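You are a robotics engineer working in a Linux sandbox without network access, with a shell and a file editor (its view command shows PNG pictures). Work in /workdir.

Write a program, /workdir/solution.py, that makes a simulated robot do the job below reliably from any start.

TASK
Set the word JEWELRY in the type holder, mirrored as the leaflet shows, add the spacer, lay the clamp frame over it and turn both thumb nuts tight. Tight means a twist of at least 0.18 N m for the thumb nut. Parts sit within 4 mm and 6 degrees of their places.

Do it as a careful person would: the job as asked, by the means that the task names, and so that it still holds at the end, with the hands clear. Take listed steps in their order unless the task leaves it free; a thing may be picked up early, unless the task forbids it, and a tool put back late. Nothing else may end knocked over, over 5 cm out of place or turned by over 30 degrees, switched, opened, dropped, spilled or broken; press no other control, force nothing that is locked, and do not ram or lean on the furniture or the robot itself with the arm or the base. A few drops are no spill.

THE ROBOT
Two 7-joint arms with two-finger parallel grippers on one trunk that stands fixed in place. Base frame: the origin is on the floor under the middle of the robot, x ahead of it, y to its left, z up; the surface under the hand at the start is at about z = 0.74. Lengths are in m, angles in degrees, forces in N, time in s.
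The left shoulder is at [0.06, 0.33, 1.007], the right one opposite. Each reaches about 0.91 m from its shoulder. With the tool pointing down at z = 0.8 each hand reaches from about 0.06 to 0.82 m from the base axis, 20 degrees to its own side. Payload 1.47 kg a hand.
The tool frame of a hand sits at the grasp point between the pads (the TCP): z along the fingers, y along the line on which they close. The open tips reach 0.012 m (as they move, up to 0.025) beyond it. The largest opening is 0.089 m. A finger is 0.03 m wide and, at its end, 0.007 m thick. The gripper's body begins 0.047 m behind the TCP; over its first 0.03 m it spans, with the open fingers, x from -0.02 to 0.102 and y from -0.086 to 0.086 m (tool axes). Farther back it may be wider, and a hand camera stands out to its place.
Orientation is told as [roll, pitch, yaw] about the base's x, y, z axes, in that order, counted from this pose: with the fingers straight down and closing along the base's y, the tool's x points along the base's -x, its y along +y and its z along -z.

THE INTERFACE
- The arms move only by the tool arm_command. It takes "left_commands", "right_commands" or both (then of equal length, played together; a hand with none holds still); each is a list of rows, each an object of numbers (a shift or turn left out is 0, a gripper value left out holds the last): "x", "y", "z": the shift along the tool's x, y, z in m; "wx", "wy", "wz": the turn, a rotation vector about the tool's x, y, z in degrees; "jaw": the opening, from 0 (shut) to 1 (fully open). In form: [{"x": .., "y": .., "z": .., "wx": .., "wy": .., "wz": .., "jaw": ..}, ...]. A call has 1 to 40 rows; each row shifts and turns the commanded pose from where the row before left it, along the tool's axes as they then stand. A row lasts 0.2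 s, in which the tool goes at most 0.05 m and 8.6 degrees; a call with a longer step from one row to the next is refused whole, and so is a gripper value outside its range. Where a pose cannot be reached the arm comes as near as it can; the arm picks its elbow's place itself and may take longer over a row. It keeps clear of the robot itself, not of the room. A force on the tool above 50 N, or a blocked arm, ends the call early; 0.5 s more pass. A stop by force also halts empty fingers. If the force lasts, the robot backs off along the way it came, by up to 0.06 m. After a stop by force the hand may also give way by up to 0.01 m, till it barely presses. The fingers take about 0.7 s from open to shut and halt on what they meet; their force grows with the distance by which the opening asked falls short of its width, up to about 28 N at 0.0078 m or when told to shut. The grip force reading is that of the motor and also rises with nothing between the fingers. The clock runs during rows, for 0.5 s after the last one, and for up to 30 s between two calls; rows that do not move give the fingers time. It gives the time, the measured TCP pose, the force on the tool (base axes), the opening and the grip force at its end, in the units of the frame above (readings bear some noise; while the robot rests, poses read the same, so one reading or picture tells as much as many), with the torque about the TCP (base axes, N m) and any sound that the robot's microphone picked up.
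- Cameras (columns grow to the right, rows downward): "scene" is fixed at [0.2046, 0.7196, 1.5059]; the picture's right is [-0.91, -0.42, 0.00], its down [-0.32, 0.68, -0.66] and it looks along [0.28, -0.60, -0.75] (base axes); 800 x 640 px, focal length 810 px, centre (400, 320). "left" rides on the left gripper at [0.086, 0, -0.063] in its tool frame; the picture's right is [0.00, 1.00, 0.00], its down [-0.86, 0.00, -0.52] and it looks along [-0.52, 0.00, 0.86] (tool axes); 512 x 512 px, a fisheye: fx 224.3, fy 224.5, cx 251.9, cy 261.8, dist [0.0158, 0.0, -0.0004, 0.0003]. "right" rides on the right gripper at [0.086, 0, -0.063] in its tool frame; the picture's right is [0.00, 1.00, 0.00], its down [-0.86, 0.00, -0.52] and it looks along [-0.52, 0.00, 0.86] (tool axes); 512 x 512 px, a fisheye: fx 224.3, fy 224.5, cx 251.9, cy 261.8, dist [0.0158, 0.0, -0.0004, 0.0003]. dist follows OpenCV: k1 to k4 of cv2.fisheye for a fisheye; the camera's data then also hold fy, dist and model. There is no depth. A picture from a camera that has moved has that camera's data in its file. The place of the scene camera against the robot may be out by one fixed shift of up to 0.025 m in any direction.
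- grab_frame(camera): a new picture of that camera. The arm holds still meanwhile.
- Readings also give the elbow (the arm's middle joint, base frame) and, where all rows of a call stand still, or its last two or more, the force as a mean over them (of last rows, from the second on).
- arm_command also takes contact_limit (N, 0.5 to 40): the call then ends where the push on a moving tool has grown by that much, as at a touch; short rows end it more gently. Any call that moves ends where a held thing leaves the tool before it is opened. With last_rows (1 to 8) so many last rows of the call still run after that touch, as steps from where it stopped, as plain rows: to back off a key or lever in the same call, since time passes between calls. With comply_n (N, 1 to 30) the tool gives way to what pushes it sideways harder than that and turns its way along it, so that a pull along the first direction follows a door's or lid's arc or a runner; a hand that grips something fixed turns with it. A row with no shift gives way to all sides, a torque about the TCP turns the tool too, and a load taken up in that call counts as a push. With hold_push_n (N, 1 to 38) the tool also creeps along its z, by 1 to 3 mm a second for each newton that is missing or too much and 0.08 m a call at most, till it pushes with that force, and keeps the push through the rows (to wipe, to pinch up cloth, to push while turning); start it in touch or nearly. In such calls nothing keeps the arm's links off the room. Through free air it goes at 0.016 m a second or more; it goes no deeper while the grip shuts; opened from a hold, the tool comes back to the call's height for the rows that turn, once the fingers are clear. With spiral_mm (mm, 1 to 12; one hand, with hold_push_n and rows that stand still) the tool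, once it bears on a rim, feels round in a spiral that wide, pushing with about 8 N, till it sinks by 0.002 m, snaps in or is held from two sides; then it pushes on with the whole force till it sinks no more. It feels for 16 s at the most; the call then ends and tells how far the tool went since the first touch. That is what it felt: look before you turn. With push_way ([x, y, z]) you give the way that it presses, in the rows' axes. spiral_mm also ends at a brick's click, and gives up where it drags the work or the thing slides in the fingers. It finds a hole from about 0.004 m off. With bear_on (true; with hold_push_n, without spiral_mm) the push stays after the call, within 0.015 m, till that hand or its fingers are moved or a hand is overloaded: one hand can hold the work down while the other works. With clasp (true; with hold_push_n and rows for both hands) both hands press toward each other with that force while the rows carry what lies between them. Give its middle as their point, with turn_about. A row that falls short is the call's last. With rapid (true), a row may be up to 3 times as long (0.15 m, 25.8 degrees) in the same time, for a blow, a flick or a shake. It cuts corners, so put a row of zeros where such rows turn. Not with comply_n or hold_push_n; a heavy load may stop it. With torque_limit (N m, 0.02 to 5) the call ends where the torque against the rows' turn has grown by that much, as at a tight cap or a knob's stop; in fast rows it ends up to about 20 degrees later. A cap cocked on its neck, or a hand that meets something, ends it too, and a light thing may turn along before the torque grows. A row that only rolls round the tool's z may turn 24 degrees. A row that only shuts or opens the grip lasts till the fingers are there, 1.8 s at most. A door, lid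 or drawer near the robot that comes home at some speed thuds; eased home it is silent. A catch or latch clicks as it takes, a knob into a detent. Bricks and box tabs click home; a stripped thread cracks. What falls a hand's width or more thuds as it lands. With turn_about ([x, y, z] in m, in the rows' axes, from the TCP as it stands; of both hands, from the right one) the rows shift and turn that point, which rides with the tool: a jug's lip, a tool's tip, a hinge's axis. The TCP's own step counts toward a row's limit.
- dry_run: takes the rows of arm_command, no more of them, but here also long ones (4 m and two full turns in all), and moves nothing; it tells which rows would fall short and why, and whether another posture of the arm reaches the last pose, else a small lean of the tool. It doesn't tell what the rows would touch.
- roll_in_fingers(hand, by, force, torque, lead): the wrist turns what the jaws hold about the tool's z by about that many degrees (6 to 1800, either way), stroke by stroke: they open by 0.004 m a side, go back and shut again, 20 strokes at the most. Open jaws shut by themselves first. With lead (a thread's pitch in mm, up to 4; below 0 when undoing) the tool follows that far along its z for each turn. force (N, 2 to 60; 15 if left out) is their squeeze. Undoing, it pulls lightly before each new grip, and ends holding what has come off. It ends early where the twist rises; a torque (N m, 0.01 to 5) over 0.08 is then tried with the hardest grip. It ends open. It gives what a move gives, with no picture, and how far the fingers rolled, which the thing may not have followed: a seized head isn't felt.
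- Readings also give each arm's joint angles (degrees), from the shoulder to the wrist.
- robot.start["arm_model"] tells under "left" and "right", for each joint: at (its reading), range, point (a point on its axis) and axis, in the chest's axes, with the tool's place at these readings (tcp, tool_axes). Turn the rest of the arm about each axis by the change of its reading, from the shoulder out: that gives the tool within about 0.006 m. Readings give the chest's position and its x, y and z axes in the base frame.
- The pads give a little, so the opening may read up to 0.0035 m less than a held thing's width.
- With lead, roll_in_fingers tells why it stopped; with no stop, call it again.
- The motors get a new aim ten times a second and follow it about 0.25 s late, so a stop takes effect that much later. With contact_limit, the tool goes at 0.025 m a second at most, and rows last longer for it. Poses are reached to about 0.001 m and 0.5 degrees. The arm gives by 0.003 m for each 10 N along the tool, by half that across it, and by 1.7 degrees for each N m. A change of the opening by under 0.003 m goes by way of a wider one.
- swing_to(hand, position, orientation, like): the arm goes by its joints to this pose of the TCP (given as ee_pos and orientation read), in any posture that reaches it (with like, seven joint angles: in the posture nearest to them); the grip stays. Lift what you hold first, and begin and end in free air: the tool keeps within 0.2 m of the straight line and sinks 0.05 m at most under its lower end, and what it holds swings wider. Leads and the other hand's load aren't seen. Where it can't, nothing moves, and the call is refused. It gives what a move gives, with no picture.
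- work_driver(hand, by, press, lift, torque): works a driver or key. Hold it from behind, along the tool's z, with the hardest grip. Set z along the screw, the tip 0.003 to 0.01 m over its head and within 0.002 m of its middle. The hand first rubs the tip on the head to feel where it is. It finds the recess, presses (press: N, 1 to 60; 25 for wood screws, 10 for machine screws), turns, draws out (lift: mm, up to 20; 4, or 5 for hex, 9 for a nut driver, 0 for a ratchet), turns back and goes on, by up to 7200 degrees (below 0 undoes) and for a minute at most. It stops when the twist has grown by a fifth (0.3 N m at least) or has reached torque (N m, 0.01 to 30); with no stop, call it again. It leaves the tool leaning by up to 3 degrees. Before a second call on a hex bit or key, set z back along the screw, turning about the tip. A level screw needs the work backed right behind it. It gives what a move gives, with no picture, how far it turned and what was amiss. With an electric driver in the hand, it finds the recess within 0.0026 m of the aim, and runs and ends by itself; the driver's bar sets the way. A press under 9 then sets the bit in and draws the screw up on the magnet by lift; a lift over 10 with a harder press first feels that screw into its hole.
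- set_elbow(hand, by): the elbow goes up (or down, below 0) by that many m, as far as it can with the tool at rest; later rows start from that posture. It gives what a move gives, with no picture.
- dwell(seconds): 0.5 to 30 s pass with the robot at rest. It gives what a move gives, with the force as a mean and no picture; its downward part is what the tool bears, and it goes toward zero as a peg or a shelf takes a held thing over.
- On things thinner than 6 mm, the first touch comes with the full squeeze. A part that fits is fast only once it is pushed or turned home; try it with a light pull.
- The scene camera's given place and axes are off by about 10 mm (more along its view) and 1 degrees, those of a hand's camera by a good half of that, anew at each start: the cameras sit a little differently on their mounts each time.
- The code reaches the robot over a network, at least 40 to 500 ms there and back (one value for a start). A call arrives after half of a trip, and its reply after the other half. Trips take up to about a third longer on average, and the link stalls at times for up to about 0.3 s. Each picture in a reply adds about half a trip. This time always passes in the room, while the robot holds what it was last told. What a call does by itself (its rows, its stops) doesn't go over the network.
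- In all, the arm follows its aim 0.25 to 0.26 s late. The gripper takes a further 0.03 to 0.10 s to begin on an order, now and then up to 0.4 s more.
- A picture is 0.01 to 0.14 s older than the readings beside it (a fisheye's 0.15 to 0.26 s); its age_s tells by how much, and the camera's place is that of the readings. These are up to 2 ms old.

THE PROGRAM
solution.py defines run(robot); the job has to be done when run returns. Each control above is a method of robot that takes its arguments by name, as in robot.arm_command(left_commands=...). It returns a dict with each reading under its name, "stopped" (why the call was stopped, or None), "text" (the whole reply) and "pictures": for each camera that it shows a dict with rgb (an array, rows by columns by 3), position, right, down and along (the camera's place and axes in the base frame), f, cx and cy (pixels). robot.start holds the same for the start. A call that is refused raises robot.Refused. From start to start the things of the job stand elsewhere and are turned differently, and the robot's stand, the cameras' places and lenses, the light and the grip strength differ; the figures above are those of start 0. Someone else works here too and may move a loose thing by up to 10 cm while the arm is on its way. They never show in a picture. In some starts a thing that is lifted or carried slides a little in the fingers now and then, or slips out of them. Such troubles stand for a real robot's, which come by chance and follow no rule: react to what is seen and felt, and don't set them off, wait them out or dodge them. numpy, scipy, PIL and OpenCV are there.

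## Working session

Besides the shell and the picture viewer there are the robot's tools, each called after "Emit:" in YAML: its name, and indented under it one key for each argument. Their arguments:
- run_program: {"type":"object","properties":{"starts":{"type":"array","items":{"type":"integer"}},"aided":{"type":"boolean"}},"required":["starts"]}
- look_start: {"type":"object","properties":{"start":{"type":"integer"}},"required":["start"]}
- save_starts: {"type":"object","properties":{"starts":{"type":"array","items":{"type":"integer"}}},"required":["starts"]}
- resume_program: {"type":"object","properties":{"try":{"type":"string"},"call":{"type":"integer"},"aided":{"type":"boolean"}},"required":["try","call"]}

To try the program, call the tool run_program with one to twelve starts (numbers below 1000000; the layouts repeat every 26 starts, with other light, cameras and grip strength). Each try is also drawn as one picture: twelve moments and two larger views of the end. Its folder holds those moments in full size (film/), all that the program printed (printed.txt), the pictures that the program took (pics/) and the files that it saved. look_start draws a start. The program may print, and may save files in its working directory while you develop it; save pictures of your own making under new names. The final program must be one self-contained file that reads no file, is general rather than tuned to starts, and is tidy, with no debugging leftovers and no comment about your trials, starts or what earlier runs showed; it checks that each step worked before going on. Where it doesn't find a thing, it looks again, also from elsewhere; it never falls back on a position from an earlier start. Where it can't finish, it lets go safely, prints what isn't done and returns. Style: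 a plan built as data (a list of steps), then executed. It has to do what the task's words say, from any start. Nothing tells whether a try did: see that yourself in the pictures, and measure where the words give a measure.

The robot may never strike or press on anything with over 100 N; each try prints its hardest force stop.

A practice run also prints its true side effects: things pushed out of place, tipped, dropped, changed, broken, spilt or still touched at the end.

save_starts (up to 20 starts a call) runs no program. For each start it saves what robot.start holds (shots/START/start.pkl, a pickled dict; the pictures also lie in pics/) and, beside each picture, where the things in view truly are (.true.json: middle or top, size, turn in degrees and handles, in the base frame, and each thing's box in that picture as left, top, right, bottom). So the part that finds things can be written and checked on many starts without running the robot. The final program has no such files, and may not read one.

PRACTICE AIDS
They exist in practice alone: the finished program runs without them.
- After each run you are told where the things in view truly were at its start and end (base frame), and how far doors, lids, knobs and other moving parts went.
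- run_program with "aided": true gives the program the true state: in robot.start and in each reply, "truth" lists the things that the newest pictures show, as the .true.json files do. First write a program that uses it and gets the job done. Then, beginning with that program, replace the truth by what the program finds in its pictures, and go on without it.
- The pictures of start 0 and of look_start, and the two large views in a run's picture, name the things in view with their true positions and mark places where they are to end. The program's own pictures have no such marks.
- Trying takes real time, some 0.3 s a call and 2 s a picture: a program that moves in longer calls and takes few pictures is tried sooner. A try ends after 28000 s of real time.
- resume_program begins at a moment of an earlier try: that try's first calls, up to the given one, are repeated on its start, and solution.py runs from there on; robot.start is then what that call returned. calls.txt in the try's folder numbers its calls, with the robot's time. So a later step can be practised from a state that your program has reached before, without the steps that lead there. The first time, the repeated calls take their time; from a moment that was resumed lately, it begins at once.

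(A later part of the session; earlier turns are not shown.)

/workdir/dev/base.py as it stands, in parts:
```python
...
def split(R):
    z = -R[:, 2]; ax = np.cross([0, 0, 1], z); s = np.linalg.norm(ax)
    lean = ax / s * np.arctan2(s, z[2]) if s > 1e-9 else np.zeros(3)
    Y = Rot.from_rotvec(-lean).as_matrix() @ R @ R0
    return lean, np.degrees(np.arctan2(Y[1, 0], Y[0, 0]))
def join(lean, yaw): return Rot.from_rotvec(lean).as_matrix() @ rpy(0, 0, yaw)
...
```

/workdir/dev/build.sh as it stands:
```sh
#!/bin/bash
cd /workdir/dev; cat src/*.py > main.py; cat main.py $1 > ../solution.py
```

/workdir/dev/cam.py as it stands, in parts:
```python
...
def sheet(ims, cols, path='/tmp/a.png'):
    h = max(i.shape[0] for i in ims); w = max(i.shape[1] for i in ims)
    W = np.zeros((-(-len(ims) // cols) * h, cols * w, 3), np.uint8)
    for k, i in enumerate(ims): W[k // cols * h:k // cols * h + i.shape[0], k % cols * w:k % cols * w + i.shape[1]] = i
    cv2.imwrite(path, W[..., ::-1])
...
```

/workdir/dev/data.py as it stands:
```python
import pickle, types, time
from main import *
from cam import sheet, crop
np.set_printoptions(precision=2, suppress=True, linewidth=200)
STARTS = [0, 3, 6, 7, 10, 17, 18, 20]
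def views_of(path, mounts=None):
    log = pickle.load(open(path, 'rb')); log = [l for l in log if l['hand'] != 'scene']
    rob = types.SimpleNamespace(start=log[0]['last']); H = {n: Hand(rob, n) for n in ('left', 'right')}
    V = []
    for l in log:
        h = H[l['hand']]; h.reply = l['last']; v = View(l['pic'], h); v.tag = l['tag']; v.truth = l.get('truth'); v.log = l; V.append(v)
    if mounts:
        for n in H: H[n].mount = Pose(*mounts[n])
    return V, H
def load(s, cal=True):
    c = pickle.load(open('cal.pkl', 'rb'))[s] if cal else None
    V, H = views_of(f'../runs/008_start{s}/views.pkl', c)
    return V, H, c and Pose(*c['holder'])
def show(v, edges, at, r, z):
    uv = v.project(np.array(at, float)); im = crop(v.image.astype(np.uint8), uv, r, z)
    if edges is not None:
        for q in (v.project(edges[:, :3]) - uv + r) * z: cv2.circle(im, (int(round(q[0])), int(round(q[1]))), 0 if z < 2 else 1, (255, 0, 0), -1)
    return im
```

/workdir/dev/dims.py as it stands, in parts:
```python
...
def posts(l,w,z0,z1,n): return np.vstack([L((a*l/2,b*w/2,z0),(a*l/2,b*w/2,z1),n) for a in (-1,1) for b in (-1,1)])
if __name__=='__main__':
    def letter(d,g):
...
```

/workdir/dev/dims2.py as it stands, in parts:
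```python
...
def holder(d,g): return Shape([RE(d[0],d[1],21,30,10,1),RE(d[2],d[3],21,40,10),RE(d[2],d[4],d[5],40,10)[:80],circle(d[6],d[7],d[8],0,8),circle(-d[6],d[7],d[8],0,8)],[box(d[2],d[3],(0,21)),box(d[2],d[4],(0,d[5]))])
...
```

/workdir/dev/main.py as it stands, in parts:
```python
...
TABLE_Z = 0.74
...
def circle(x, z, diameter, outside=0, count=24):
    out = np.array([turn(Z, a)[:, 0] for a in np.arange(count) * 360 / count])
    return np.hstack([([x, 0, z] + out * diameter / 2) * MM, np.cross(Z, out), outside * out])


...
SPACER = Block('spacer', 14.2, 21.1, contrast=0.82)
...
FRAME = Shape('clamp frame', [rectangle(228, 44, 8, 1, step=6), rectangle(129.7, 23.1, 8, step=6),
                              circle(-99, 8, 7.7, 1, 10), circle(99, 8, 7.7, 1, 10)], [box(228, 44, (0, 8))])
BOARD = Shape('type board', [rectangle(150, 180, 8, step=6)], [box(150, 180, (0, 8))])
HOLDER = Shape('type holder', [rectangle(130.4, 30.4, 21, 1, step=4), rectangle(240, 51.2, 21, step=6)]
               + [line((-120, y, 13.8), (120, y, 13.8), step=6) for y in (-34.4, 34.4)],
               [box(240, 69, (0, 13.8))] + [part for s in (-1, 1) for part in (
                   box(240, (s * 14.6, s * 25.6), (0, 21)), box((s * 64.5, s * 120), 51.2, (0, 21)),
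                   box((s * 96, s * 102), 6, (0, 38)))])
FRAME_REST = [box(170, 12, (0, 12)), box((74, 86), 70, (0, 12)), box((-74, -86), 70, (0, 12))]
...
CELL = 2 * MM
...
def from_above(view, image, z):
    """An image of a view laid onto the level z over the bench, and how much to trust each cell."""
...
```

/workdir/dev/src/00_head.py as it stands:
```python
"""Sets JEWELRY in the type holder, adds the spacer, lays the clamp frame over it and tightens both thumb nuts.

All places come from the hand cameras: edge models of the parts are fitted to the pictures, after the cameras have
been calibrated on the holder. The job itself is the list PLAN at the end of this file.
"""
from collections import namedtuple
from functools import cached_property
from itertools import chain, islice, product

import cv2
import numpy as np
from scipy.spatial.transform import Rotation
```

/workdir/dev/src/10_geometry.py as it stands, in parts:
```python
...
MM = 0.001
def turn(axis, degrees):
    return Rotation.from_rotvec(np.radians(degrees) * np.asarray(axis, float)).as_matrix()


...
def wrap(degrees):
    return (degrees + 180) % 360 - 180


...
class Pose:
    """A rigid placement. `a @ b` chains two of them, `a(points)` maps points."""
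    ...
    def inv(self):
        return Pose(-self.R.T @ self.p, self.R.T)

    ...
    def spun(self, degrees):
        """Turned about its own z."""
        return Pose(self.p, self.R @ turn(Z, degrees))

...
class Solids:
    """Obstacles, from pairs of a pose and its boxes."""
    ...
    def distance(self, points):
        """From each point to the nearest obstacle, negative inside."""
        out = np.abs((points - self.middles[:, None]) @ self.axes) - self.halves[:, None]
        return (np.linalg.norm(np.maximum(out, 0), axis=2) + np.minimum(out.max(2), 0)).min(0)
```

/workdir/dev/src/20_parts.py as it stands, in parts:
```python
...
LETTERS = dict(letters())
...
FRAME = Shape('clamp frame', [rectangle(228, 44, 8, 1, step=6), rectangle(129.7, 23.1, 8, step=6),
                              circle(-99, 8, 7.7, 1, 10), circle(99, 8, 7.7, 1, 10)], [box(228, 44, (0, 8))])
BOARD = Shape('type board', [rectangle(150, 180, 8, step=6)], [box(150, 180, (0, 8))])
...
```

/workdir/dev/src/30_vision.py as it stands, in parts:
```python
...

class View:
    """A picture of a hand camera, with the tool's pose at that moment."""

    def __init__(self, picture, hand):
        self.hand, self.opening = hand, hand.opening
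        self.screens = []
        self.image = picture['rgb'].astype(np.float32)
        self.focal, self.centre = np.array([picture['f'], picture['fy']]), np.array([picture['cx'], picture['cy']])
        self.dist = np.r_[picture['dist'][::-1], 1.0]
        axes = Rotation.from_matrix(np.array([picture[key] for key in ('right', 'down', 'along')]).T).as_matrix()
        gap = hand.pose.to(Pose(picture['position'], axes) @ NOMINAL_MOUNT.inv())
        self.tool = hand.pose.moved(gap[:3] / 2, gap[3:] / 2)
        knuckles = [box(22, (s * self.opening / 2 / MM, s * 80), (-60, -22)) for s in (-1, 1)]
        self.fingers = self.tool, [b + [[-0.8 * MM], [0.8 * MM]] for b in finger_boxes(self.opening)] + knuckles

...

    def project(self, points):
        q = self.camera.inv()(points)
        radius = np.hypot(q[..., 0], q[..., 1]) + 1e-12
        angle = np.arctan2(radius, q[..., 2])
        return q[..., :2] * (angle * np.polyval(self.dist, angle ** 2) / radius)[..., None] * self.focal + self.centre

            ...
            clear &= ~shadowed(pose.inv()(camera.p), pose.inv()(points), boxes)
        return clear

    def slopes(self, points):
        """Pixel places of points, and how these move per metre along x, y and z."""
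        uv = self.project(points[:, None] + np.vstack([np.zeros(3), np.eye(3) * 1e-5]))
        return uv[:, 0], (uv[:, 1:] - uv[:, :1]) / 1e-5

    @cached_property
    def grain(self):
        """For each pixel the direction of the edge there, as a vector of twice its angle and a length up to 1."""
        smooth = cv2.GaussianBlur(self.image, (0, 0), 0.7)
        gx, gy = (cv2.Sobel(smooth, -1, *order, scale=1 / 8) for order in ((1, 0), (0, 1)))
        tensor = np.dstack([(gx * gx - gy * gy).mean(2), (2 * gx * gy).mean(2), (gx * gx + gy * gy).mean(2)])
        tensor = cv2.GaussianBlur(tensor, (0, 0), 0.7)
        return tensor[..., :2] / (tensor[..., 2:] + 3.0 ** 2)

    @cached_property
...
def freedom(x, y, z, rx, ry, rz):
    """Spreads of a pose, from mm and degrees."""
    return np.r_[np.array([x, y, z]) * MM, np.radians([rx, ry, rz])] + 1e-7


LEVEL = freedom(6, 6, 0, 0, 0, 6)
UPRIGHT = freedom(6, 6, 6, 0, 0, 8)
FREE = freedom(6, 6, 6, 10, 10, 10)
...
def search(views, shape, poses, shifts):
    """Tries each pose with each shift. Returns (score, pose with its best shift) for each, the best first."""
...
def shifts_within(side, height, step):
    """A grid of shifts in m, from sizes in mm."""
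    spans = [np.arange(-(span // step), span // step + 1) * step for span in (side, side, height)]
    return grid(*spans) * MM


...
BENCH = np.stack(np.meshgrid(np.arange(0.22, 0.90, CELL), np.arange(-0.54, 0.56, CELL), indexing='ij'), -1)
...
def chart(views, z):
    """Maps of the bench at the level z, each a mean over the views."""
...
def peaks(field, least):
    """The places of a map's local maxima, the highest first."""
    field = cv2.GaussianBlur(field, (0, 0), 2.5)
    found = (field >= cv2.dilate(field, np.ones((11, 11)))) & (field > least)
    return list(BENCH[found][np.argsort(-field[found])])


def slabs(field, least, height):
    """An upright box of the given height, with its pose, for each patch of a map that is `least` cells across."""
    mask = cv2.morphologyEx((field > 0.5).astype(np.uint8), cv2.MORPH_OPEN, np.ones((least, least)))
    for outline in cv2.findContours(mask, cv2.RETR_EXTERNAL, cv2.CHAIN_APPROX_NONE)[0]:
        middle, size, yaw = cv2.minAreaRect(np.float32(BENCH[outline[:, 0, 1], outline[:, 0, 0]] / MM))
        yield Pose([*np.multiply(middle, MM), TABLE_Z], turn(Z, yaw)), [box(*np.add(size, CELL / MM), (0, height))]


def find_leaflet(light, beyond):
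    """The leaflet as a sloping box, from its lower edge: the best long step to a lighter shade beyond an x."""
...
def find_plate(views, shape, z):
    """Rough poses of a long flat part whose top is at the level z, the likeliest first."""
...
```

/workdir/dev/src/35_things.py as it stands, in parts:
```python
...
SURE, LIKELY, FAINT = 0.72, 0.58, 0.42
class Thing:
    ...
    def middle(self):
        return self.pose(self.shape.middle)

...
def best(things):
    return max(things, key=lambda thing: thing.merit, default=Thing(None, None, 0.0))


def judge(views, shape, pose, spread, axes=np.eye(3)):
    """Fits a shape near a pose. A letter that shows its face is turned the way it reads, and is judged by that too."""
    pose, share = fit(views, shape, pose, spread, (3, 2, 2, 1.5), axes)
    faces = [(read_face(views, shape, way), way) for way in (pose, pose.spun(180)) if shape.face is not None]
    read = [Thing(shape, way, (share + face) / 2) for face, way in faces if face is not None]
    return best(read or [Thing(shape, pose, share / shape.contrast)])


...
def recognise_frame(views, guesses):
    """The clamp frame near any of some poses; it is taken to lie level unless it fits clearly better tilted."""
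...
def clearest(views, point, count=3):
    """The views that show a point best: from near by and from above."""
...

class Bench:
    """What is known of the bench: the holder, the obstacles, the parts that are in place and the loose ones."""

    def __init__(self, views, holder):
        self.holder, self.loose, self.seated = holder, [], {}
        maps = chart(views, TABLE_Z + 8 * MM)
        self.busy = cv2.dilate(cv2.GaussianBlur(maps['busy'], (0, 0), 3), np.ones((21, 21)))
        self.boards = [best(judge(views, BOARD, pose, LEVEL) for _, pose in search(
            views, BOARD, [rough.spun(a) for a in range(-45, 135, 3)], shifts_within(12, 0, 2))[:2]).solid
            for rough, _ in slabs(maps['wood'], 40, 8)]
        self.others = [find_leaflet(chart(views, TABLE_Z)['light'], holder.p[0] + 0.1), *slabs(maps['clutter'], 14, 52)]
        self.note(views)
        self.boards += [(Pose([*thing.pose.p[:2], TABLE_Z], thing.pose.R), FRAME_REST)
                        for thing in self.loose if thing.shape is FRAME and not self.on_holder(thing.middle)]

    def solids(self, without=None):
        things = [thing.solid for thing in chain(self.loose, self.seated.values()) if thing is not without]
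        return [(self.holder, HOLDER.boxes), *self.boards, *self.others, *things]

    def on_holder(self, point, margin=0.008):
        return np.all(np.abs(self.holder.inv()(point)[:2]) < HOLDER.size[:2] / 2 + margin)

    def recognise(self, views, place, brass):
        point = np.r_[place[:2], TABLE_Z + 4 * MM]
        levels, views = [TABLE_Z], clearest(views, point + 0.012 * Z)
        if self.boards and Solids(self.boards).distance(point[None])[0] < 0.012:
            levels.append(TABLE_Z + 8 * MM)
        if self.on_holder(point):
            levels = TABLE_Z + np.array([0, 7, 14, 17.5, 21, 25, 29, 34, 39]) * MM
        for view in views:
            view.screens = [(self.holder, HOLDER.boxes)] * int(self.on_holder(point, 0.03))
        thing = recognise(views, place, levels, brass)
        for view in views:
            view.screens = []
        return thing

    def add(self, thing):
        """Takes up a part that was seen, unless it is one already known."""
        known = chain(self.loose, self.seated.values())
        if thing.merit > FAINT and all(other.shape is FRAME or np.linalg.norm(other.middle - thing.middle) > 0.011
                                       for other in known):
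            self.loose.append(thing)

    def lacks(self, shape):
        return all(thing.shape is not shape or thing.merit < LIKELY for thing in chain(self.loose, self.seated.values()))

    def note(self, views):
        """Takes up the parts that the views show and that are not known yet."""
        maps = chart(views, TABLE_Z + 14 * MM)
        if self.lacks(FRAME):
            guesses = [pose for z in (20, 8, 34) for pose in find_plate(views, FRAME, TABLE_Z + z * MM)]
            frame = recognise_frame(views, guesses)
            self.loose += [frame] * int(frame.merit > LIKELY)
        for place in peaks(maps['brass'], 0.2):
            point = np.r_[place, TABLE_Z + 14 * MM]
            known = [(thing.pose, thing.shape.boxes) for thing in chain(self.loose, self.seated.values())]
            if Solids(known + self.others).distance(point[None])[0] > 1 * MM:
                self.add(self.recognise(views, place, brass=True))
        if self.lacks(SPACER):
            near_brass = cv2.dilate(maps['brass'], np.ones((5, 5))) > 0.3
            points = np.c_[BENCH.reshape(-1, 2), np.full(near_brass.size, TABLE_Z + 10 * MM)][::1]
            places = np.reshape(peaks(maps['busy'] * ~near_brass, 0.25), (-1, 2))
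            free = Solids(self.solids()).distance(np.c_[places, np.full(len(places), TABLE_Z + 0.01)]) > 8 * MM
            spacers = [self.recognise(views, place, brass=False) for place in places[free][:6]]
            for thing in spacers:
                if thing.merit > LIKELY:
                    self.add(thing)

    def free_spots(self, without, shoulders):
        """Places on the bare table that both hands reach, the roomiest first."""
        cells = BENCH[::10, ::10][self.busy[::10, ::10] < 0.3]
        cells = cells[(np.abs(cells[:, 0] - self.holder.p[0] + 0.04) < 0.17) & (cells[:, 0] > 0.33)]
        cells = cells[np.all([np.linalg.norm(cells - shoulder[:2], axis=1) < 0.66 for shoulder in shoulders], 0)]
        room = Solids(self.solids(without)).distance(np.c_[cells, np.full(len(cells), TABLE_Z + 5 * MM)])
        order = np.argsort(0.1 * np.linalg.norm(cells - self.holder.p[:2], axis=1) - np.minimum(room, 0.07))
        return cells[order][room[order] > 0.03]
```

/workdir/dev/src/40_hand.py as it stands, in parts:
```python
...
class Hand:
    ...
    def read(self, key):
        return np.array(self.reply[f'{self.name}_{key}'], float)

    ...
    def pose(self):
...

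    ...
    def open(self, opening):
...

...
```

View /tmp/a.png

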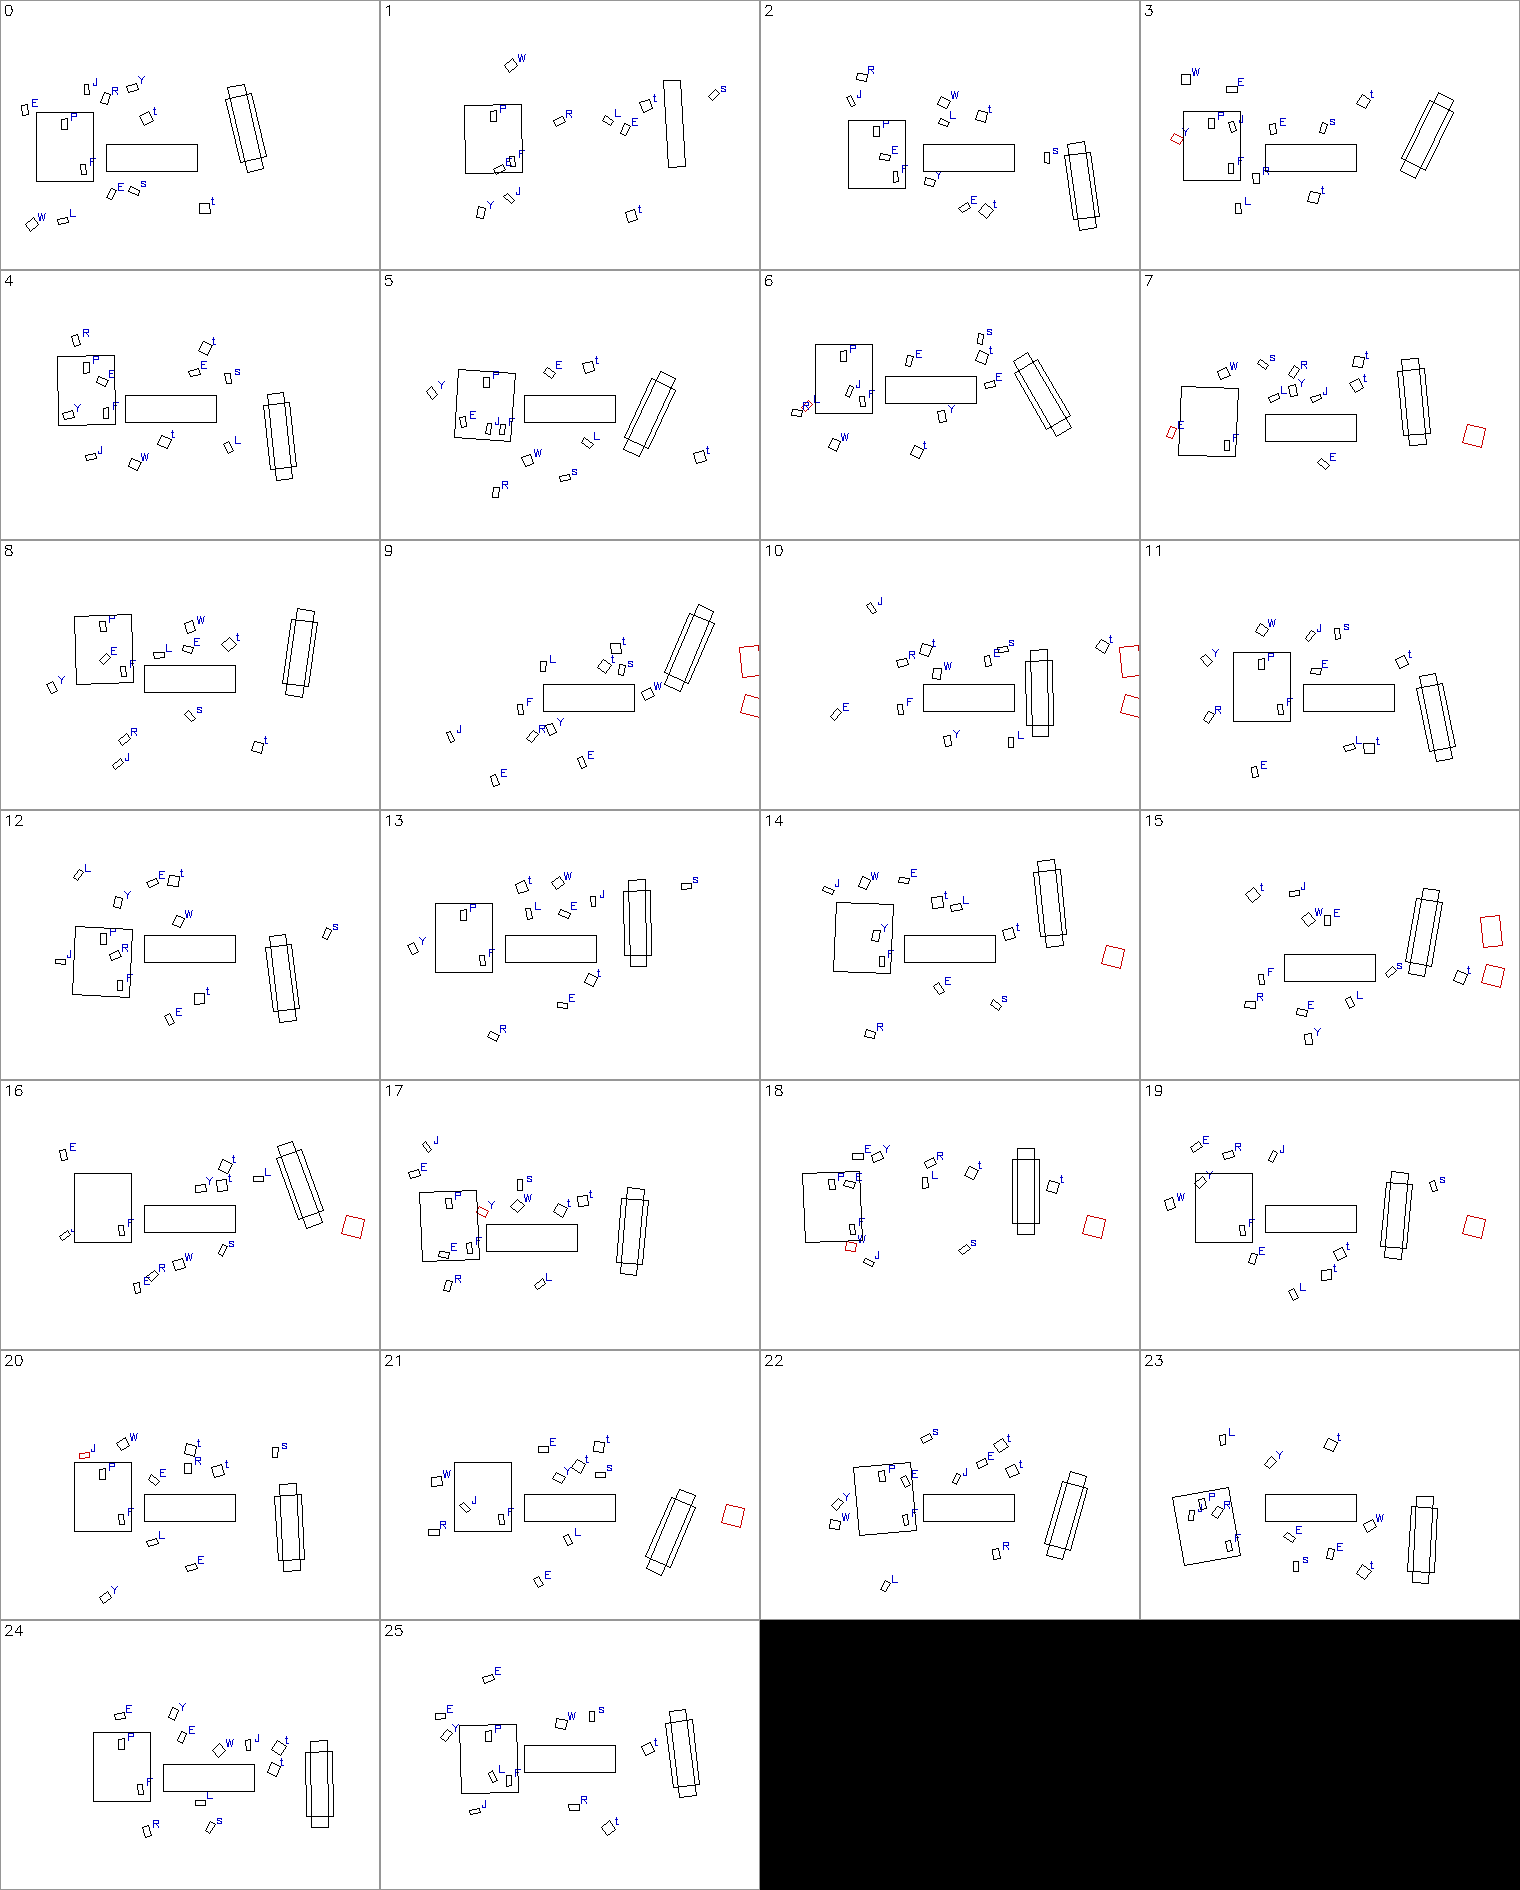

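```bash
cd /workdir; df -h . | tail -1; ls runs/008_start0/pics | head -12; ls runs/008_start0/pics | wc -l; cat runs/008_start0/pics/$(ls runs/008_start0/pics | grep json | sed -n 5p); echo; cat runs/007_start0/log.txt | cut -c1-420 | tail -42
```

```text
/dev/vda        252G  2.1G   80G   3% /
000_left.json
000_left.png
000_right.json
000_right.png
000_scene.json
000_scene.png
005_left.json
005_left.png
007_left.json
007_left.png
009_left.json
009_left.png
98
{"position": [0.621, 0.305, 0.9607], "right": [-0.3558, 0.9345, -0.0024], "down": [0.7998, 0.3058, 0.5165], "along": [0.4834, 0.1819, -0.8563], "f": 224.3, "cx": 251.9, "cy": 261.8, "fy": 224.5, "dist": [0.0158, 0.0, -0.0004, 0.0003], "model": "fisheye", "age_s": 0.19}
left_joint angles: [-4.8, -3.5, -4.4, 124.1, -0.3, 59.4, -98.7]
left_elbow: [0.0961, 0.3374, 1.3035]
right_ee_pos: [0.5332, 0.0007, 0.803]
right_orientation: [-0.2, -1.4, 28.3]
right_contact_force: [1.2, -0.6, 0.7]
right_mean force: [-0.08, -0.27, -0.14]
right_wrist_torque: [0.0, -0.02, -0.03]
right_width: 0.0396
right_grasp_force: 0.2
right_joint angles: [56.5, 33.6, -24.5, 102.7, 18.0, 46.2, 175.1]
right_elbow: [0.1897, -0.1733, 1.2232]
chest position: [-0.0001, 0.0001, 1.007]
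chest axes: [[1.0, 0.0, 0.0], [0.0, 1.0, 0.0], [0.0, 0.0, 1.0]]
fingers rolled: 900.0
strokes: 6
[{'name': 'thumb nut', 'centre': [0.639, 0.114, 0.747], 'size': [0.027, 0.027, 0.014], 'yaw': -150.0, 'tilt': 0, 'foot_top_z': [0.74, 0.754]}, {'name': 'thumb nut', 'centre': [0.534, 0.001, 0.777], 'size': [0.027, 0.027, 0.014], 'yaw': 44.0, 'tilt': 0, 'foot_top_z': [0.77, 0.784]}]
time: 300.8
left_ee_pos: [0.4987, 0.4009, 0.9477]
left_orientation: [0.1, 0.0, 90.3]
left_contact_force: [0.0, 0.9, 0.0]
left_mean force: [0.08, -0.05, -0.07]
left_wrist_torque: [-0.03, -0.02, 0.02]
left_width: 0.0312
left_grasp_force: 0.1
left_joint angles: [-4.8, -3.5, -4.4, 124.1, -0.3, 59.4, -98.7]
left_elbow: [0.0961, 0.3374, 1.3035]
right_ee_pos: [0.5338, 0.0002, 0.802]
right_orientation: [-1.1, 0.1, 130.6]
right_contact_force: [0.4, -0.2, -0.7]
right_mean force: [0.04, 0.2, -0.06]
right_wrist_torque: [-0.01, 0.01, 0.01]
right_width: 0.0399
right_grasp_force: 0.1
right_joint angles: [39.0, 31.4, -4.7, 102.9, 3.5, 44.8, 82.0]
right_elbow: [0.2182, -0.2124, 1.2305]
chest position: [-0.0001, 0.0001, 1.007]
chest axes: [[1.0, 0.0, 0.0], [0.0, 1.0, 0.0], [0.0, 0.0, 1.0]]
fingers rolled: 111.0
strokes: 3
stopped: the twist at the wrist rose to the torque asked for
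[{'name': 'thumb nut', 'centre': [0.639, 0.114, 0.747], 'size': [0.027, 0.027, 0.014], 'yaw': -150.0, 'tilt': 0, 'foot_top_z': [0.74, 0.754]}, {'name': 'thumb nut', 'centre': [0.534, 0.001, 0.777], 'size': [0.027, 0.027, 0.014], 'yaw': -84.0, 'tilt': 0, 'foot_top_z': [0.77, 0.784]}]
go right 2 [5.343e-01 2.000e-04 8.504e-01] err [ 0.5  0.  -1.6] [0. 0. 0.]  st 0.505 F [-0.2, -0.5, 0.3] w 0.0399 J [ 39  27  -5 101   3  51  82] 302.4
```

```bash
cd /workdir/dev; python3 - <<'E'
import re
s=open('src/35_things.py').read()
a=s.index('class Bench:')
s=s[:a]+'''class Bench:
    """What is known of the bench: the holder, the obstacles, the loose parts and those seated by the plan's steps."""

    def __init__(self, views, holder):
        self.holder, self.loose, self.seated = holder, [], {}
        maps = chart(views, TABLE_Z + 8 * MM)
        self.busy = cv2.dilate(cv2.GaussianBlur(maps['busy'], (0, 0), 3), np.ones((21, 21)))
        self.boards = [best(judge(views, BOARD, pose, LEVEL) for _, pose in search(
            views, BOARD, [rough.spun(a) for a in range(-45, 135, 3)], shifts_within(12, 0, 2))[:2]).solid
            for rough, _ in slabs(maps['wood'], 40, 8)]
        self.others = [find_leaflet(chart(views, TABLE_Z)['light'], holder.p[0] + 0.1), *slabs(maps['clutter'], 14, 52)]
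        self.note(views)
        self.boards += [(Pose([*thing.pose.p[:2], TABLE_Z], thing.pose.R), FRAME_REST)
                        for thing in self.loose if thing.shape is FRAME]

    @property
    def things(self):
        return self.loose + list(self.seated.values())

    def solids(self, without=None):
        things = [thing.solid for thing in self.things if thing is not without]
        return [(self.holder, HOLDER.boxes), *self.boards, *self.others, *things]

    def on_holder(self, point, margin=0.004):
        return np.all(np.abs(self.holder.inv()(point)[:2]) < HOLDER.size[:2] / 2 + margin)

    def lacks(self, shape):
        return all(thing.shape is not shape or thing.merit < LIKELY for thing in self.things)

    def screen(self, views, point, without=None):
        """The views, knowing of the holder and the other parts that may hide something near a point."""
        solids = [(self.holder, HOLDER.boxes)] + [thing.solid for thing in self.things if thing is not without]
        return [view.behind([solid for solid in solids if Solids([solid]).distance(point[None])[0] < 0.035])
                for view in views]

    def recognise(self, views, place, brass):
        """Takes up the small part near a place, if there is one that is not known yet."""
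        point, levels = np.r_[place[:2], TABLE_Z + 12 * MM], [0]
        if self.on_holder(point, 0.01):
            levels = [0, 7, 14, 17.5, 21, 25, 29, 34, 39]
        elif self.boards and Solids(self.boards).distance(point[None])[0] < 0.016:
            levels = [0, 8]
        thing = recognise(self.screen(clearest(views, point), point), place, TABLE_Z + np.array(levels) * MM, brass)
        if thing.merit > (FAINT if brass else LIKELY) and all(
                other.shape is FRAME or np.linalg.norm(other.middle - thing.middle) > 0.011 for other in self.things):
            self.loose.append(thing)

    def note(self, views, centre=np.zeros(2), radius=np.inf):
        """Takes up the parts that the views show within a circle and that are not known yet."""
        def unexplained(places, solids, margin):
            for place in places:
                point = np.r_[place, TABLE_Z + 18 * MM]
                if np.linalg.norm(place - centre[:2]) < radius and Solids(solids()).distance(point[None])[0] > margin:
                    yield place

        if self.lacks(FRAME):
            frame = recognise_frame(views, [pose for z in (20, 8, 34) for pose in find_plate(views, FRAME, TABLE_Z + z * MM)])
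            self.loose += [frame] * int(frame.merit > LIKELY)
        maps = chart(views, TABLE_Z + 14 * MM)
        for place in unexplained(peaks(maps['brass'], 0.2), lambda: [t.solid for t in self.things] + self.others, 5 * MM):
            self.recognise(views, place, brass=True)
        if self.lacks(SPACER):
            grey = maps['busy'] * (cv2.dilate(maps['brass'], np.ones((5, 5))) < 0.3)
            for place in islice(unexplained(peaks(grey, 0.25), self.solids, 8 * MM), 6):
                self.recognise(views, place, brass=False)

    def refresh(self, views, centre, radius):
        """Checks the loose parts within a circle against new views, and takes up any others there."""
        for thing in list(self.loose):
            seeing = clearest(views, thing.middle)
            if seeing and np.linalg.norm((thing.middle - centre)[:2]) < radius:
                if judge(self.screen(seeing, thing.middle, thing), thing.shape, thing.pose, STILL).merit < LIKELY:
                    self.loose.remove(thing)
        self.note(views, centre, radius + 0.01)

    def free_spots(self, without, shoulders):
        """Places on the bare table that both hands reach, the best first."""
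        cells = BENCH[::10, ::10][self.busy[::10, ::10] < 0.3]
        cells = cells[(np.abs(cells[:, 0] - self.holder.p[0] + 0.04) < 0.17) & (cells[:, 0] > 0.33)]
        cells = cells[np.all([np.linalg.norm(cells - shoulder[:2], axis=1) < 0.66 for shoulder in shoulders], 0)]
        room = Solids(self.solids(without)).distance(np.c_[cells, np.full(len(cells), TABLE_Z + 5 * MM)])
        order = np.argsort(0.1 * np.linalg.norm(cells - self.holder.p[:2], axis=1) - np.minimum(room, 0.07))
        return cells[order][room[order] > 0.03]


'''
open('src/35_things.py','w').write(s)
s=open('src/30_vision.py').read()
s=s.replace('''    def project(self, points):''','''    def behind(self, screens):
        """The same view, with solids that hide what lies behind them."""
        view = copy(self)
        view.screens = screens
        return view

    def project(self, points):''')
s=s.replace('''        self.fingers = self.tool, [b''','''        self.grain = grain_of(self.image)
        self.fingers = self.tool, [b''')
a=s.index('    @cached_property\n    def grain'); b=s.index('    @cached_property\n    def tint')
s=s[:a]+s[b:]
s=s.replace('''class View:''','''def grain_of(image):
    """For each pixel the direction of the edge there, as a vector of twice its angle and a length up to 1."""
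    smooth = cv2.GaussianBlur(image, (0, 0), 0.7)
    gx, gy = (cv2.Sobel(smooth, -1, *order, scale=1 / 8) for order in ((1, 0), (0, 1)))
    tensor = np.dstack([(gx * gx - gy * gy).mean(2), (2 * gx * gy).mean(2), (gx * gx + gy * gy).mean(2)])
    tensor = cv2.GaussianBlur(tensor, (0, 0), 0.7)
    return tensor[..., :2] / (tensor[..., 2:] + 3.0 ** 2)


class View:''')
s=s.replace("LEVEL = freedom(6, 6, 0, 0, 0, 6)\n","STILL = freedom(1, 1, 0.3, 0.3, 0.3, 2)\nLEVEL = freedom(6, 6, 0, 0, 0, 6)\n")
open('src/30_vision.py','w').write(s)
s=open('src/00_head.py').read()
s=s.replace("from functools","from copy import copy\nfrom functools")
open('src/00_head.py','w').write(s)
E
./build.sh; cat > b1.py <<'E'
from data import *
import sys
def desc(t,T):
    tr=min(T,key=lambda r:np.linalg.norm(t.middle[:2]-r['centre'][:2]))
    e=np.linalg.norm(t.middle[:2]-tr['centre'][:2])*1e3
    nm=tr['name'].replace(' type','').lower()
    ok=nm==t.shape.name.lower() and e<2
    return ('%s%.2f'%(t.shape.name.replace('letter ','')[0],t.merit) if ok else '[%s %.2f t%d at %s vs %s e%.0f]'%(t.shape.name,t.merit,t.pose.tilt,t.middle[:2].round(2),nm,e)), (nm if e<10 else None)
if __name__=='__main__':
  for s in STARTS:
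    V,H,hol=load(s); S=[v for v in V if v.tag in('survey','calib')]
    T=[t for v in S for t in v.truth if t['name'].split()[0] in('letter','thumb','spacer','clamp')]
    t0=time.time(); b=Bench(S,hol)
    D=[desc(t,T) for t in b.loose]
    print(s,' '.join(d for d,_ in D),'missing',{t['name'].replace(' type','') for t in T}-{n for _,n in D},'%.0fs'%(time.time()-t0))
    tb=[t for v in S for t in v.truth if t['name']=='type board'][0]
    print('   board',[((p.p[:2]-tb['centre'][:2])*1e3,round(wrap(p.yaw-tb['yaw']),1)) for p,_ in b.boards[:-1]],'leaflet',b.others[0][0].p[0]-hol.p[0],round(b.others[0][0].yaw),'others',[p.p[:2] for p,_ in b.others[1:]],'spots',b.free_spots(None,[h.shoulder for h in H.values()])[:2].tolist())
E
python3 b1.py
```

```text
0 c0.66 t0.81 F0.77 t0.83 Y0.83 W0.86 E0.70 R0.83 E0.83 P0.83 J0.73 L0.79 missing {'spacer'} 18s
   board [(array([-0.45,  0.11]), np.float64(-179.9))] leaflet 0.24828327914245618 -88 others [array([ 0.64, -0.33]), array([ 0.62, -0.41]), array([ 0.52, -0.33]), array([ 0.51, -0.41])] spots [[0.42000000000000015, 0.10000000000000053], [0.42000000000000015, 0.08000000000000052]]
3 F0.81 t0.75 W0.76 Y0.74 R0.84 t0.70 J0.82 L0.86 P0.80 E0.76 E0.77 missing {'clamp frame', 'spacer'} 21s
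   board [] leaflet 0.21929259362750497 -91 others [array([ 0.65, -0.53]), array([ 0.64, -0.38]), array([ 0.62, -0.46]), array([ 0.52, -0.38]), array([ 0.51, -0.53]), array([ 0.51, -0.46])] spots [[0.40000000000000013, 0.12000000000000055], [0.42000000000000015, -0.03999999999999959]]
6 c0.63 t0.80 t0.83 F0.88 P0.78 L0.83 J0.84 E0.80 W0.88 Y0.77 R0.81 E0.72 missing {'spacer'} 19s
   board [(array([ 0.02, -0.32]), np.float64(179.9))] leaflet 0.22020507170723835 -90 others [array([ 0.75, -0.53]), array([ 0.75, -0.38]), array([ 0.72, -0.46]), array([ 0.61, -0.39]), array([ 0.61, -0.53]), array([ 0.6 , -0.47]), array([0.27, 0.04])] spots [[0.5200000000000002, -0.05999999999999961], [0.5000000000000002, -0.03999999999999959]]
7 c0.67 t0.92 F0.78 t0.87 E0.80 Y0.87 L0.85 R0.78 P0.84 J0.84 W0.82 E0.83 [spacer 0.64 t21 at [ 0.22 -0.05] vs letter e e232] [spacer 0.63 t21 at [ 0.22 -0.11] vs letter e e253] [spacer 0.59 t30 at [ 0.76 -0.08] vs thumb nut e50] missing {'spacer'} 16s
   board [(array([-0.71,  0.42]), np.float64(-179.6))] leaflet 0.22022523022560936 -88 others [array([ 0.64, -0.53]), array([ 0.63, -0.38]), array([ 0.62, -0.46]), array([ 0.52, -0.38]), array([ 0.51, -0.53]), array([ 0.51, -0.46])] spots [[0.42000000000000015, 0.10000000000000053], [0.42000000000000015, 0.12000000000000055]]
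10 c0.66 t0.84 t0.80 F0.82 P0.81 W0.78 L0.82 R0.76 E0.81 J0.80 E0.72 Y0.70 missing {'spacer'} 23s
   board [(array([-0.46,  0.27]), np.float64(-179.9))] leaflet 0.21594433929513357 -98 others [array([ 0.64, -0.5 ]), array([ 0.52, -0.49])] spots [[0.42000000000000015, -0.07999999999999963], [0.40000000000000013, -0.07999999999999963]]
17 c0.63 t0.81 t0.83 F0.81 E0.81 L0.82 P0.84 W0.84 E0.70 Y0.78 J0.74 R0.80 [spacer 0.59 t22 at [0.22 0.22] vs letter r e208] missing {'spacer'} 23s
   board [(array([ 0.51, -0.43]), np.float64(-179.8))] leaflet 0.20420231139105227 -90 others [array([ 0.64, -0.33]), array([ 0.62, -0.41]), array([ 0.52, -0.33]), array([ 0.51, -0.41])] spots [[0.42000000000000015, 0.1800000000000006], [0.42000000000000015, 0.20000000000000062]]
18 c0.62 t0.82 t0.82 F0.81 R0.75 W0.78 Y0.76 P0.78 E0.76 E0.73 L0.79 J0.84 missing {'spacer'} 19s
   board [(array([-0.22,  0.15]), np.float64(179.9))] leaflet 0.24007422387921562 -88 others [array([ 0.69, -0.53]), array([ 0.7 , -0.38]), array([ 0.67, -0.46]), array([ 0.56, -0.38]), array([ 0.56, -0.53]), array([ 0.56, -0.46]), array([0.24, 0.06]), array([ 0.23, -0.35])] spots [[0.4800000000000002, 0.0600000000000005], [0.4800000000000002, 0.04000000000000048]]
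20 c0.66 t0.82 t0.82 F0.80 P0.80 J0.70 Y0.76 E0.86 W0.81 R0.80 L0.85 E0.80 missing {'spacer'} 19s
   board [(array([-0.38,  0.06]), np.float64(179.9))] leaflet 0.21559908209779366 -88 others [array([ 0.64, -0.44]), array([ 0.62, -0.51]), array([ 0.52, -0.43]), array([ 0.51, -0.51])] spots [[0.42000000000000015, -0.07999999999999963], [0.42000000000000015, -0.09999999999999964]]
```

```bash
cd /workdir/dev; cat > b2.py <<'E'
from data import *
ims=[]
for s in (0,3,7):
    V,H,hol=load(s); S=[v for v in V if v.tag in('survey','calib')]
    m=chart(S,TABLE_Z+0.014)
    tot=0;w=1e-3
    for v in S:
        im,t=from_above(v,v.image,TABLE_Z+0.014); tot=tot+im*t[...,None]**2; w=w+t**2
    rgb=np.clip(tot/w[...,None],0,255).astype(np.uint8)
    g=lambda a:np.dstack([np.clip(a*255,0,255).astype(np.uint8)]*3)
    sp=[t for v in S for t in v.truth if t['name']=='spacer'][0]['centre']
    for im in (rgb,g(m['busy']),g(m['wood'])):
        c=((np.array(sp[:2])-BENCH[0,0])/CELL).astype(int); im=im.copy(); cv2.circle(im,(int(c[1]),int(c[0])),14,(255,0,0)); ims.append(im[::-1,::-1])
sheet(ims,3)
E
python3 b2.py
```

```text
(no output)
```

View /tmp/a.png

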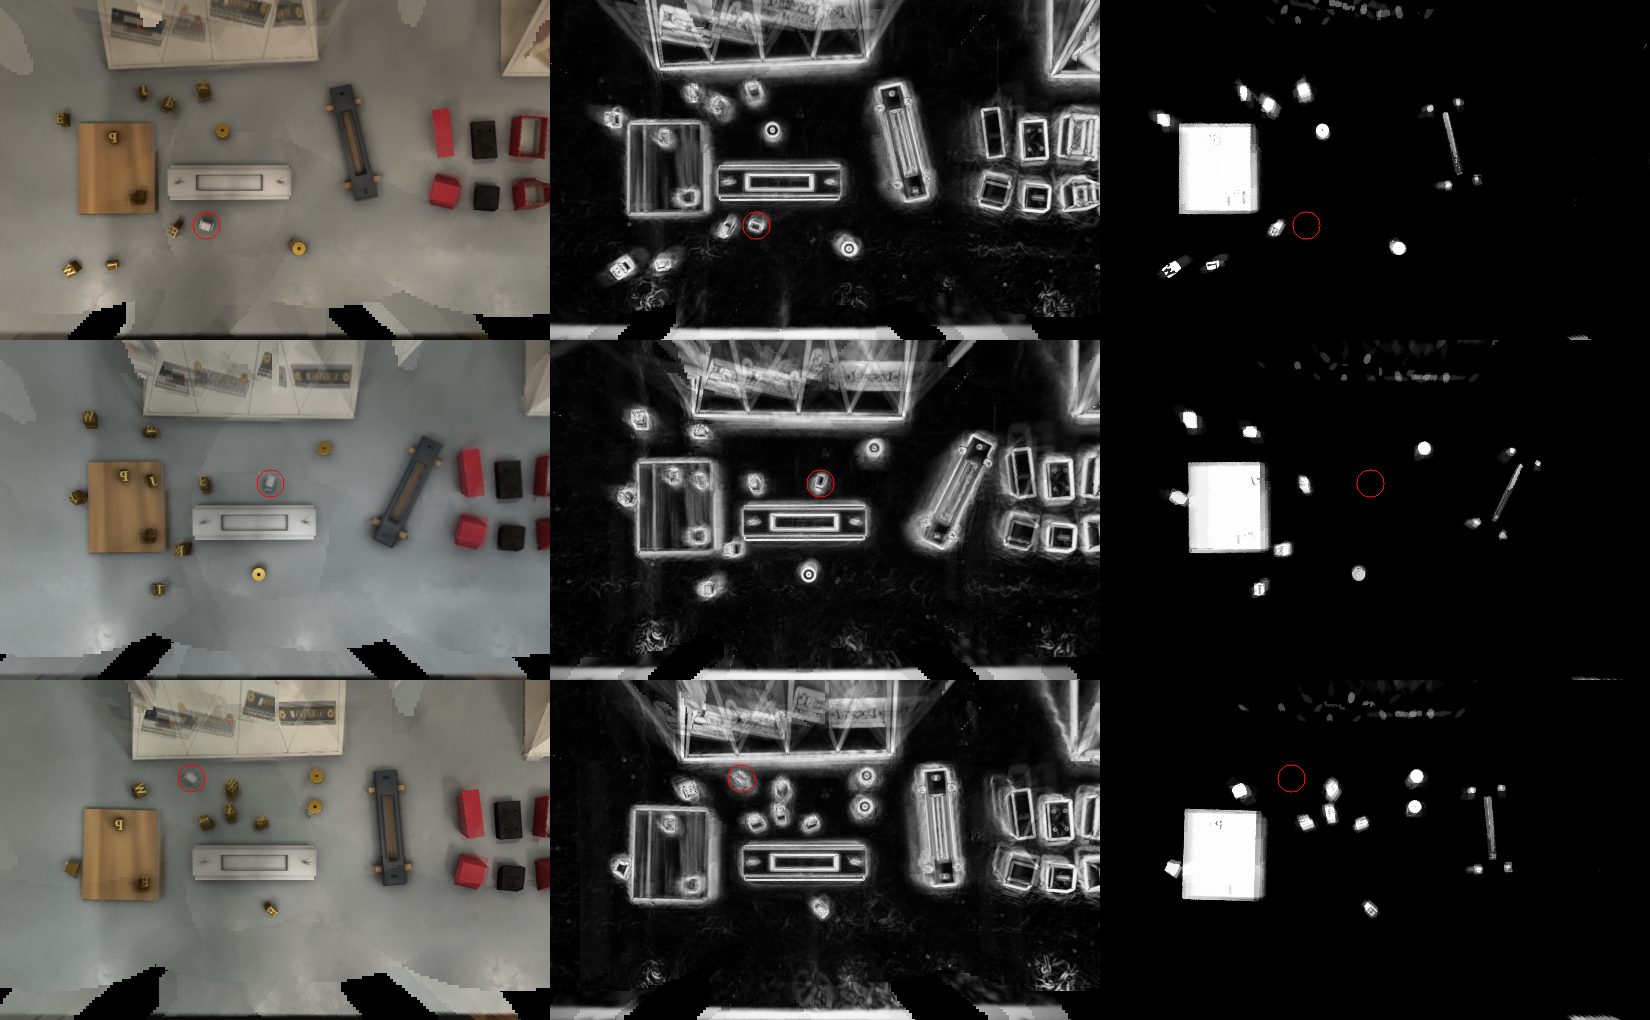

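```bash
cd /workdir/dev; cat > b3.py <<'E'
from data import *
for s in STARTS:
    V,H,hol=load(s); S=[v for v in V if v.tag in('survey','calib')]
    m=chart(S,TABLE_Z+0.020)
    T=[t for v in S for t in v.truth]
    sp=[t for t in T if t['name']=='spacer'][0]['centre']; fr=[t for t in T if t['name']=='clamp frame'][0]
    G=lambda a,s:cv2.GaussianBlur(a,(0,0),s)
    f=(G(m['light'],2)-G(m['light'],5))*(cv2.dilate(m['brass'],np.ones((5,5)))<0.3)
    sol=Solids([(hol,HOLDER.boxes),find_leaflet(chart(S,TABLE_Z)['light'],hol.p[0]+0.1),(Pose(fr['centre'],turn(Z,fr['yaw'])),FRAME.boxes),*slabs(m['clutter'],14,52)])
    P=[p for p in peaks(f,0.01) if sol.distance(np.r_[p,TABLE_Z+0.018][None])[0]>0.008 and p[0]>hol.p[0]-0.3]
    fb=G(f,2.5)
    print(s,[('*' if np.linalg.norm(p-sp[:2])<0.008 else '')+'%.3f'%fb[tuple(np.round((p-BENCH[0,0])/CELL).astype(int))] for p in P[:14]])
    for z in (20,):
        c=find_plate(S,FRAME,TABLE_Z+z*MM)
        print('   frame',[(int(np.linalg.norm(p.p[:2]-fr['centre'][:2])*1e3),round(recognise_frame(S,[p]).merit,2)) for p in c])
E
python3 b3.py
```

```text
0 ['0.319', '0.305', '0.253', '0.244', '0.242', '0.222', '*0.212', '0.208', '0.199', '0.187', '0.187', '0.182', '0.170', '0.163']
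   frame [(1, np.float64(0.66)), (265, np.float64(0.21)), (294, np.float64(0.1)), (428, np.float64(0.19))]
3 ['0.381', '0.311', '0.263', '0.251', '0.226', '0.225', '0.215', '0.200', '0.191', '0.182', '0.145', '0.145', '0.134', '0.127']
   frame [(0, np.float64(0.5)), (307, np.float64(0.22)), (366, np.float64(0.16)), (355, np.float64(0.11))]
6 ['0.376', '0.254', '0.246', '0.243', '0.240', '0.155', '0.150', '0.144', '0.144', '0.112', '0.106', '0.102', '0.091', '0.085']
   frame [(1, np.float64(0.63)), (289, np.float64(0.28)), (459, np.float64(0.14)), (339, np.float64(0.11))]
7 ['0.399', '0.332', '0.315', '0.298', '0.262', '0.206', '0.204', '0.166', '0.146', '*0.145', '0.130', '0.121', '0.118', '0.113']
   frame [(1, np.float64(0.67)), (284, np.float64(0.19)), (336, np.float64(0.15)), (32, np.float64(0.28))]
10 ['0.216', '0.196', '0.195', '0.184', '0.180', '0.180', '0.179', '0.178', '0.171', '0.154', '0.152', '0.148', '0.143', '0.142']
   frame [(1, np.float64(0.66)), (182, np.float64(0.21)), (135, np.float64(0.12)), (177, np.float64(0.12))]
17 ['0.310', '0.301', '0.262', '0.251', '0.233', '0.186', '0.185', '0.184', '0.182', '0.181', '0.181', '0.181', '0.180', '0.171']
   frame [(0, np.float64(0.63)), (260, np.float64(0.17)), (308, np.float64(0.12)), (278, np.float64(0.08))]
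18 ['0.341', '0.278', '0.272', '0.253', '0.234', '0.214', '*0.199', '0.181', '0.178', '0.177', '0.164', '0.142', '0.133', '0.132']
   frame [(0, np.float64(0.62)), (256, np.float64(0.26)), (311, np.float64(0.14)), (296, np.float64(0.08))]
20 ['0.260', '0.214', '0.209', '0.206', '0.201', '0.171', '0.168', '0.168', '0.155', '0.144', '0.141', '0.137', '0.130', '0.128']
   frame [(1, np.float64(0.65)), (264, np.float64(0.21)), (279, np.float64(0.09)), (318, np.float64(0.12))]
```

```bash
cd /workdir/dev; sed -i 's/circle(99, 8, 7.7, 1, 10)\], \[box(228, 44, (0, 8))\])/circle(99, 8, 7.7, 1, 10)], [box(228, 44, (0, 8))], contrast=0.78)/' src/20_parts.py; ./build.sh; cat > b3.py <<'E'
from data import *
for s in STARTS:
    V,H,hol=load(s); S=[v for v in V if v.tag in('survey','calib')]
    m=chart(S,TABLE_Z+0.014)
    T=[t for v in S for t in v.truth]
    sp=[t for t in T if t['name']=='spacer'][0]['centre']; fr=[t for t in T if t['name']=='clamp frame'][0]
    G=lambda a,s:cv2.GaussianBlur(a,(0,0),s)
    sol=Solids([(hol,HOLDER.boxes),find_leaflet(chart(S,TABLE_Z)['light'],hol.p[0]+0.1),(Pose(fr['centre'],turn(Z,fr['yaw'])),FRAME.boxes),*slabs(m['clutter'],14,52)]+[(Pose([*t['centre'][:2],TABLE_Z],turn(Z,t['yaw'])),LETTERS['R'].boxes) for t in T if t['name'][:2] in('le','th')])
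    f=G(m['busy'],3)-G(m['busy'],9)
    P=[p for p in peaks(f,0.03) if sol.distance(np.r_[p,TABLE_Z+0.018][None])[0]>0.012 and p[0]>hol.p[0]-0.3]
    fb=G(f,2.5)
    out=[]
    for p in P[:8]:
        t=recognise(clearest(S,np.r_[p,TABLE_Z+0.012]),p,[TABLE_Z],False)
        out.append(('*%d '%(np.linalg.norm(p-sp[:2])*1e3) if np.linalg.norm(p-sp[:2])<0.012 else '')+'%.2f/%.2f t%d'%(fb[tuple(np.round((p-BENCH[0,0])/CELL).astype(int))],t.merit,t.pose.tilt if t.pose else 0))
    print(s,len(P),out)
E
python3 b3.py
```

```text
0 62 ['0.24/0.50 t38', '*8 0.24/0.76 t0', '0.22/0.54 t36', '0.22/0.51 t37', '0.22/0.45 t36', '0.21/0.33 t23', '0.21/0.48 t36', '0.21/0.53 t36']
3 42 ['0.24/0.54 t30', '*9 0.24/0.83 t0', '0.23/0.55 t32', '0.22/0.51 t31', '0.22/0.56 t30', '0.22/0.54 t36', '0.20/0.47 t40', '0.20/0.56 t15']
6 36 ['0.26/0.48 t29', '0.25/0.44 t21', '0.25/0.34 t32', '0.24/0.38 t18', '0.22/0.32 t90', '*2 0.22/0.65 t0', '0.21/0.32 t89', '0.21/0.46 t28']
7 49 ['0.24/0.50 t35', '0.24/0.38 t28', '0.24/0.46 t20', '0.23/0.53 t29', '0.23/0.55 t31', '0.23/0.58 t32', '0.22/0.59 t30', '0.22/0.60 t30']
10 53 ['0.30/0.58 t14', '0.26/0.38 t20', '0.26/0.38 t18', '0.25/0.40 t24', '0.23/0.37 t30', '0.22/0.41 t36', '0.22/0.50 t28', '0.22/0.44 t28']
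17 67 ['0.26/0.34 t29', '0.25/0.41 t26', '0.23/0.34 t26', '0.23/0.37 t23', '0.23/0.32 t27', '0.23/0.45 t24', '0.22/0.40 t25', '0.21/0.45 t25']
18 34 ['0.27/0.00 t0', '*10 0.24/0.67 t4', '0.23/0.51 t43', '0.22/0.53 t43', '0.21/0.54 t43', '0.21/0.58 t42', '0.21/0.27 t16', '0.20/0.33 t18']
20 54 ['0.27/0.47 t31', '0.27/0.50 t31', '0.25/0.46 t32', '0.25/0.47 t32', '0.24/0.39 t28', '0.24/0.54 t36', '*8 0.24/0.85 t0', '0.23/0.43 t34']
```

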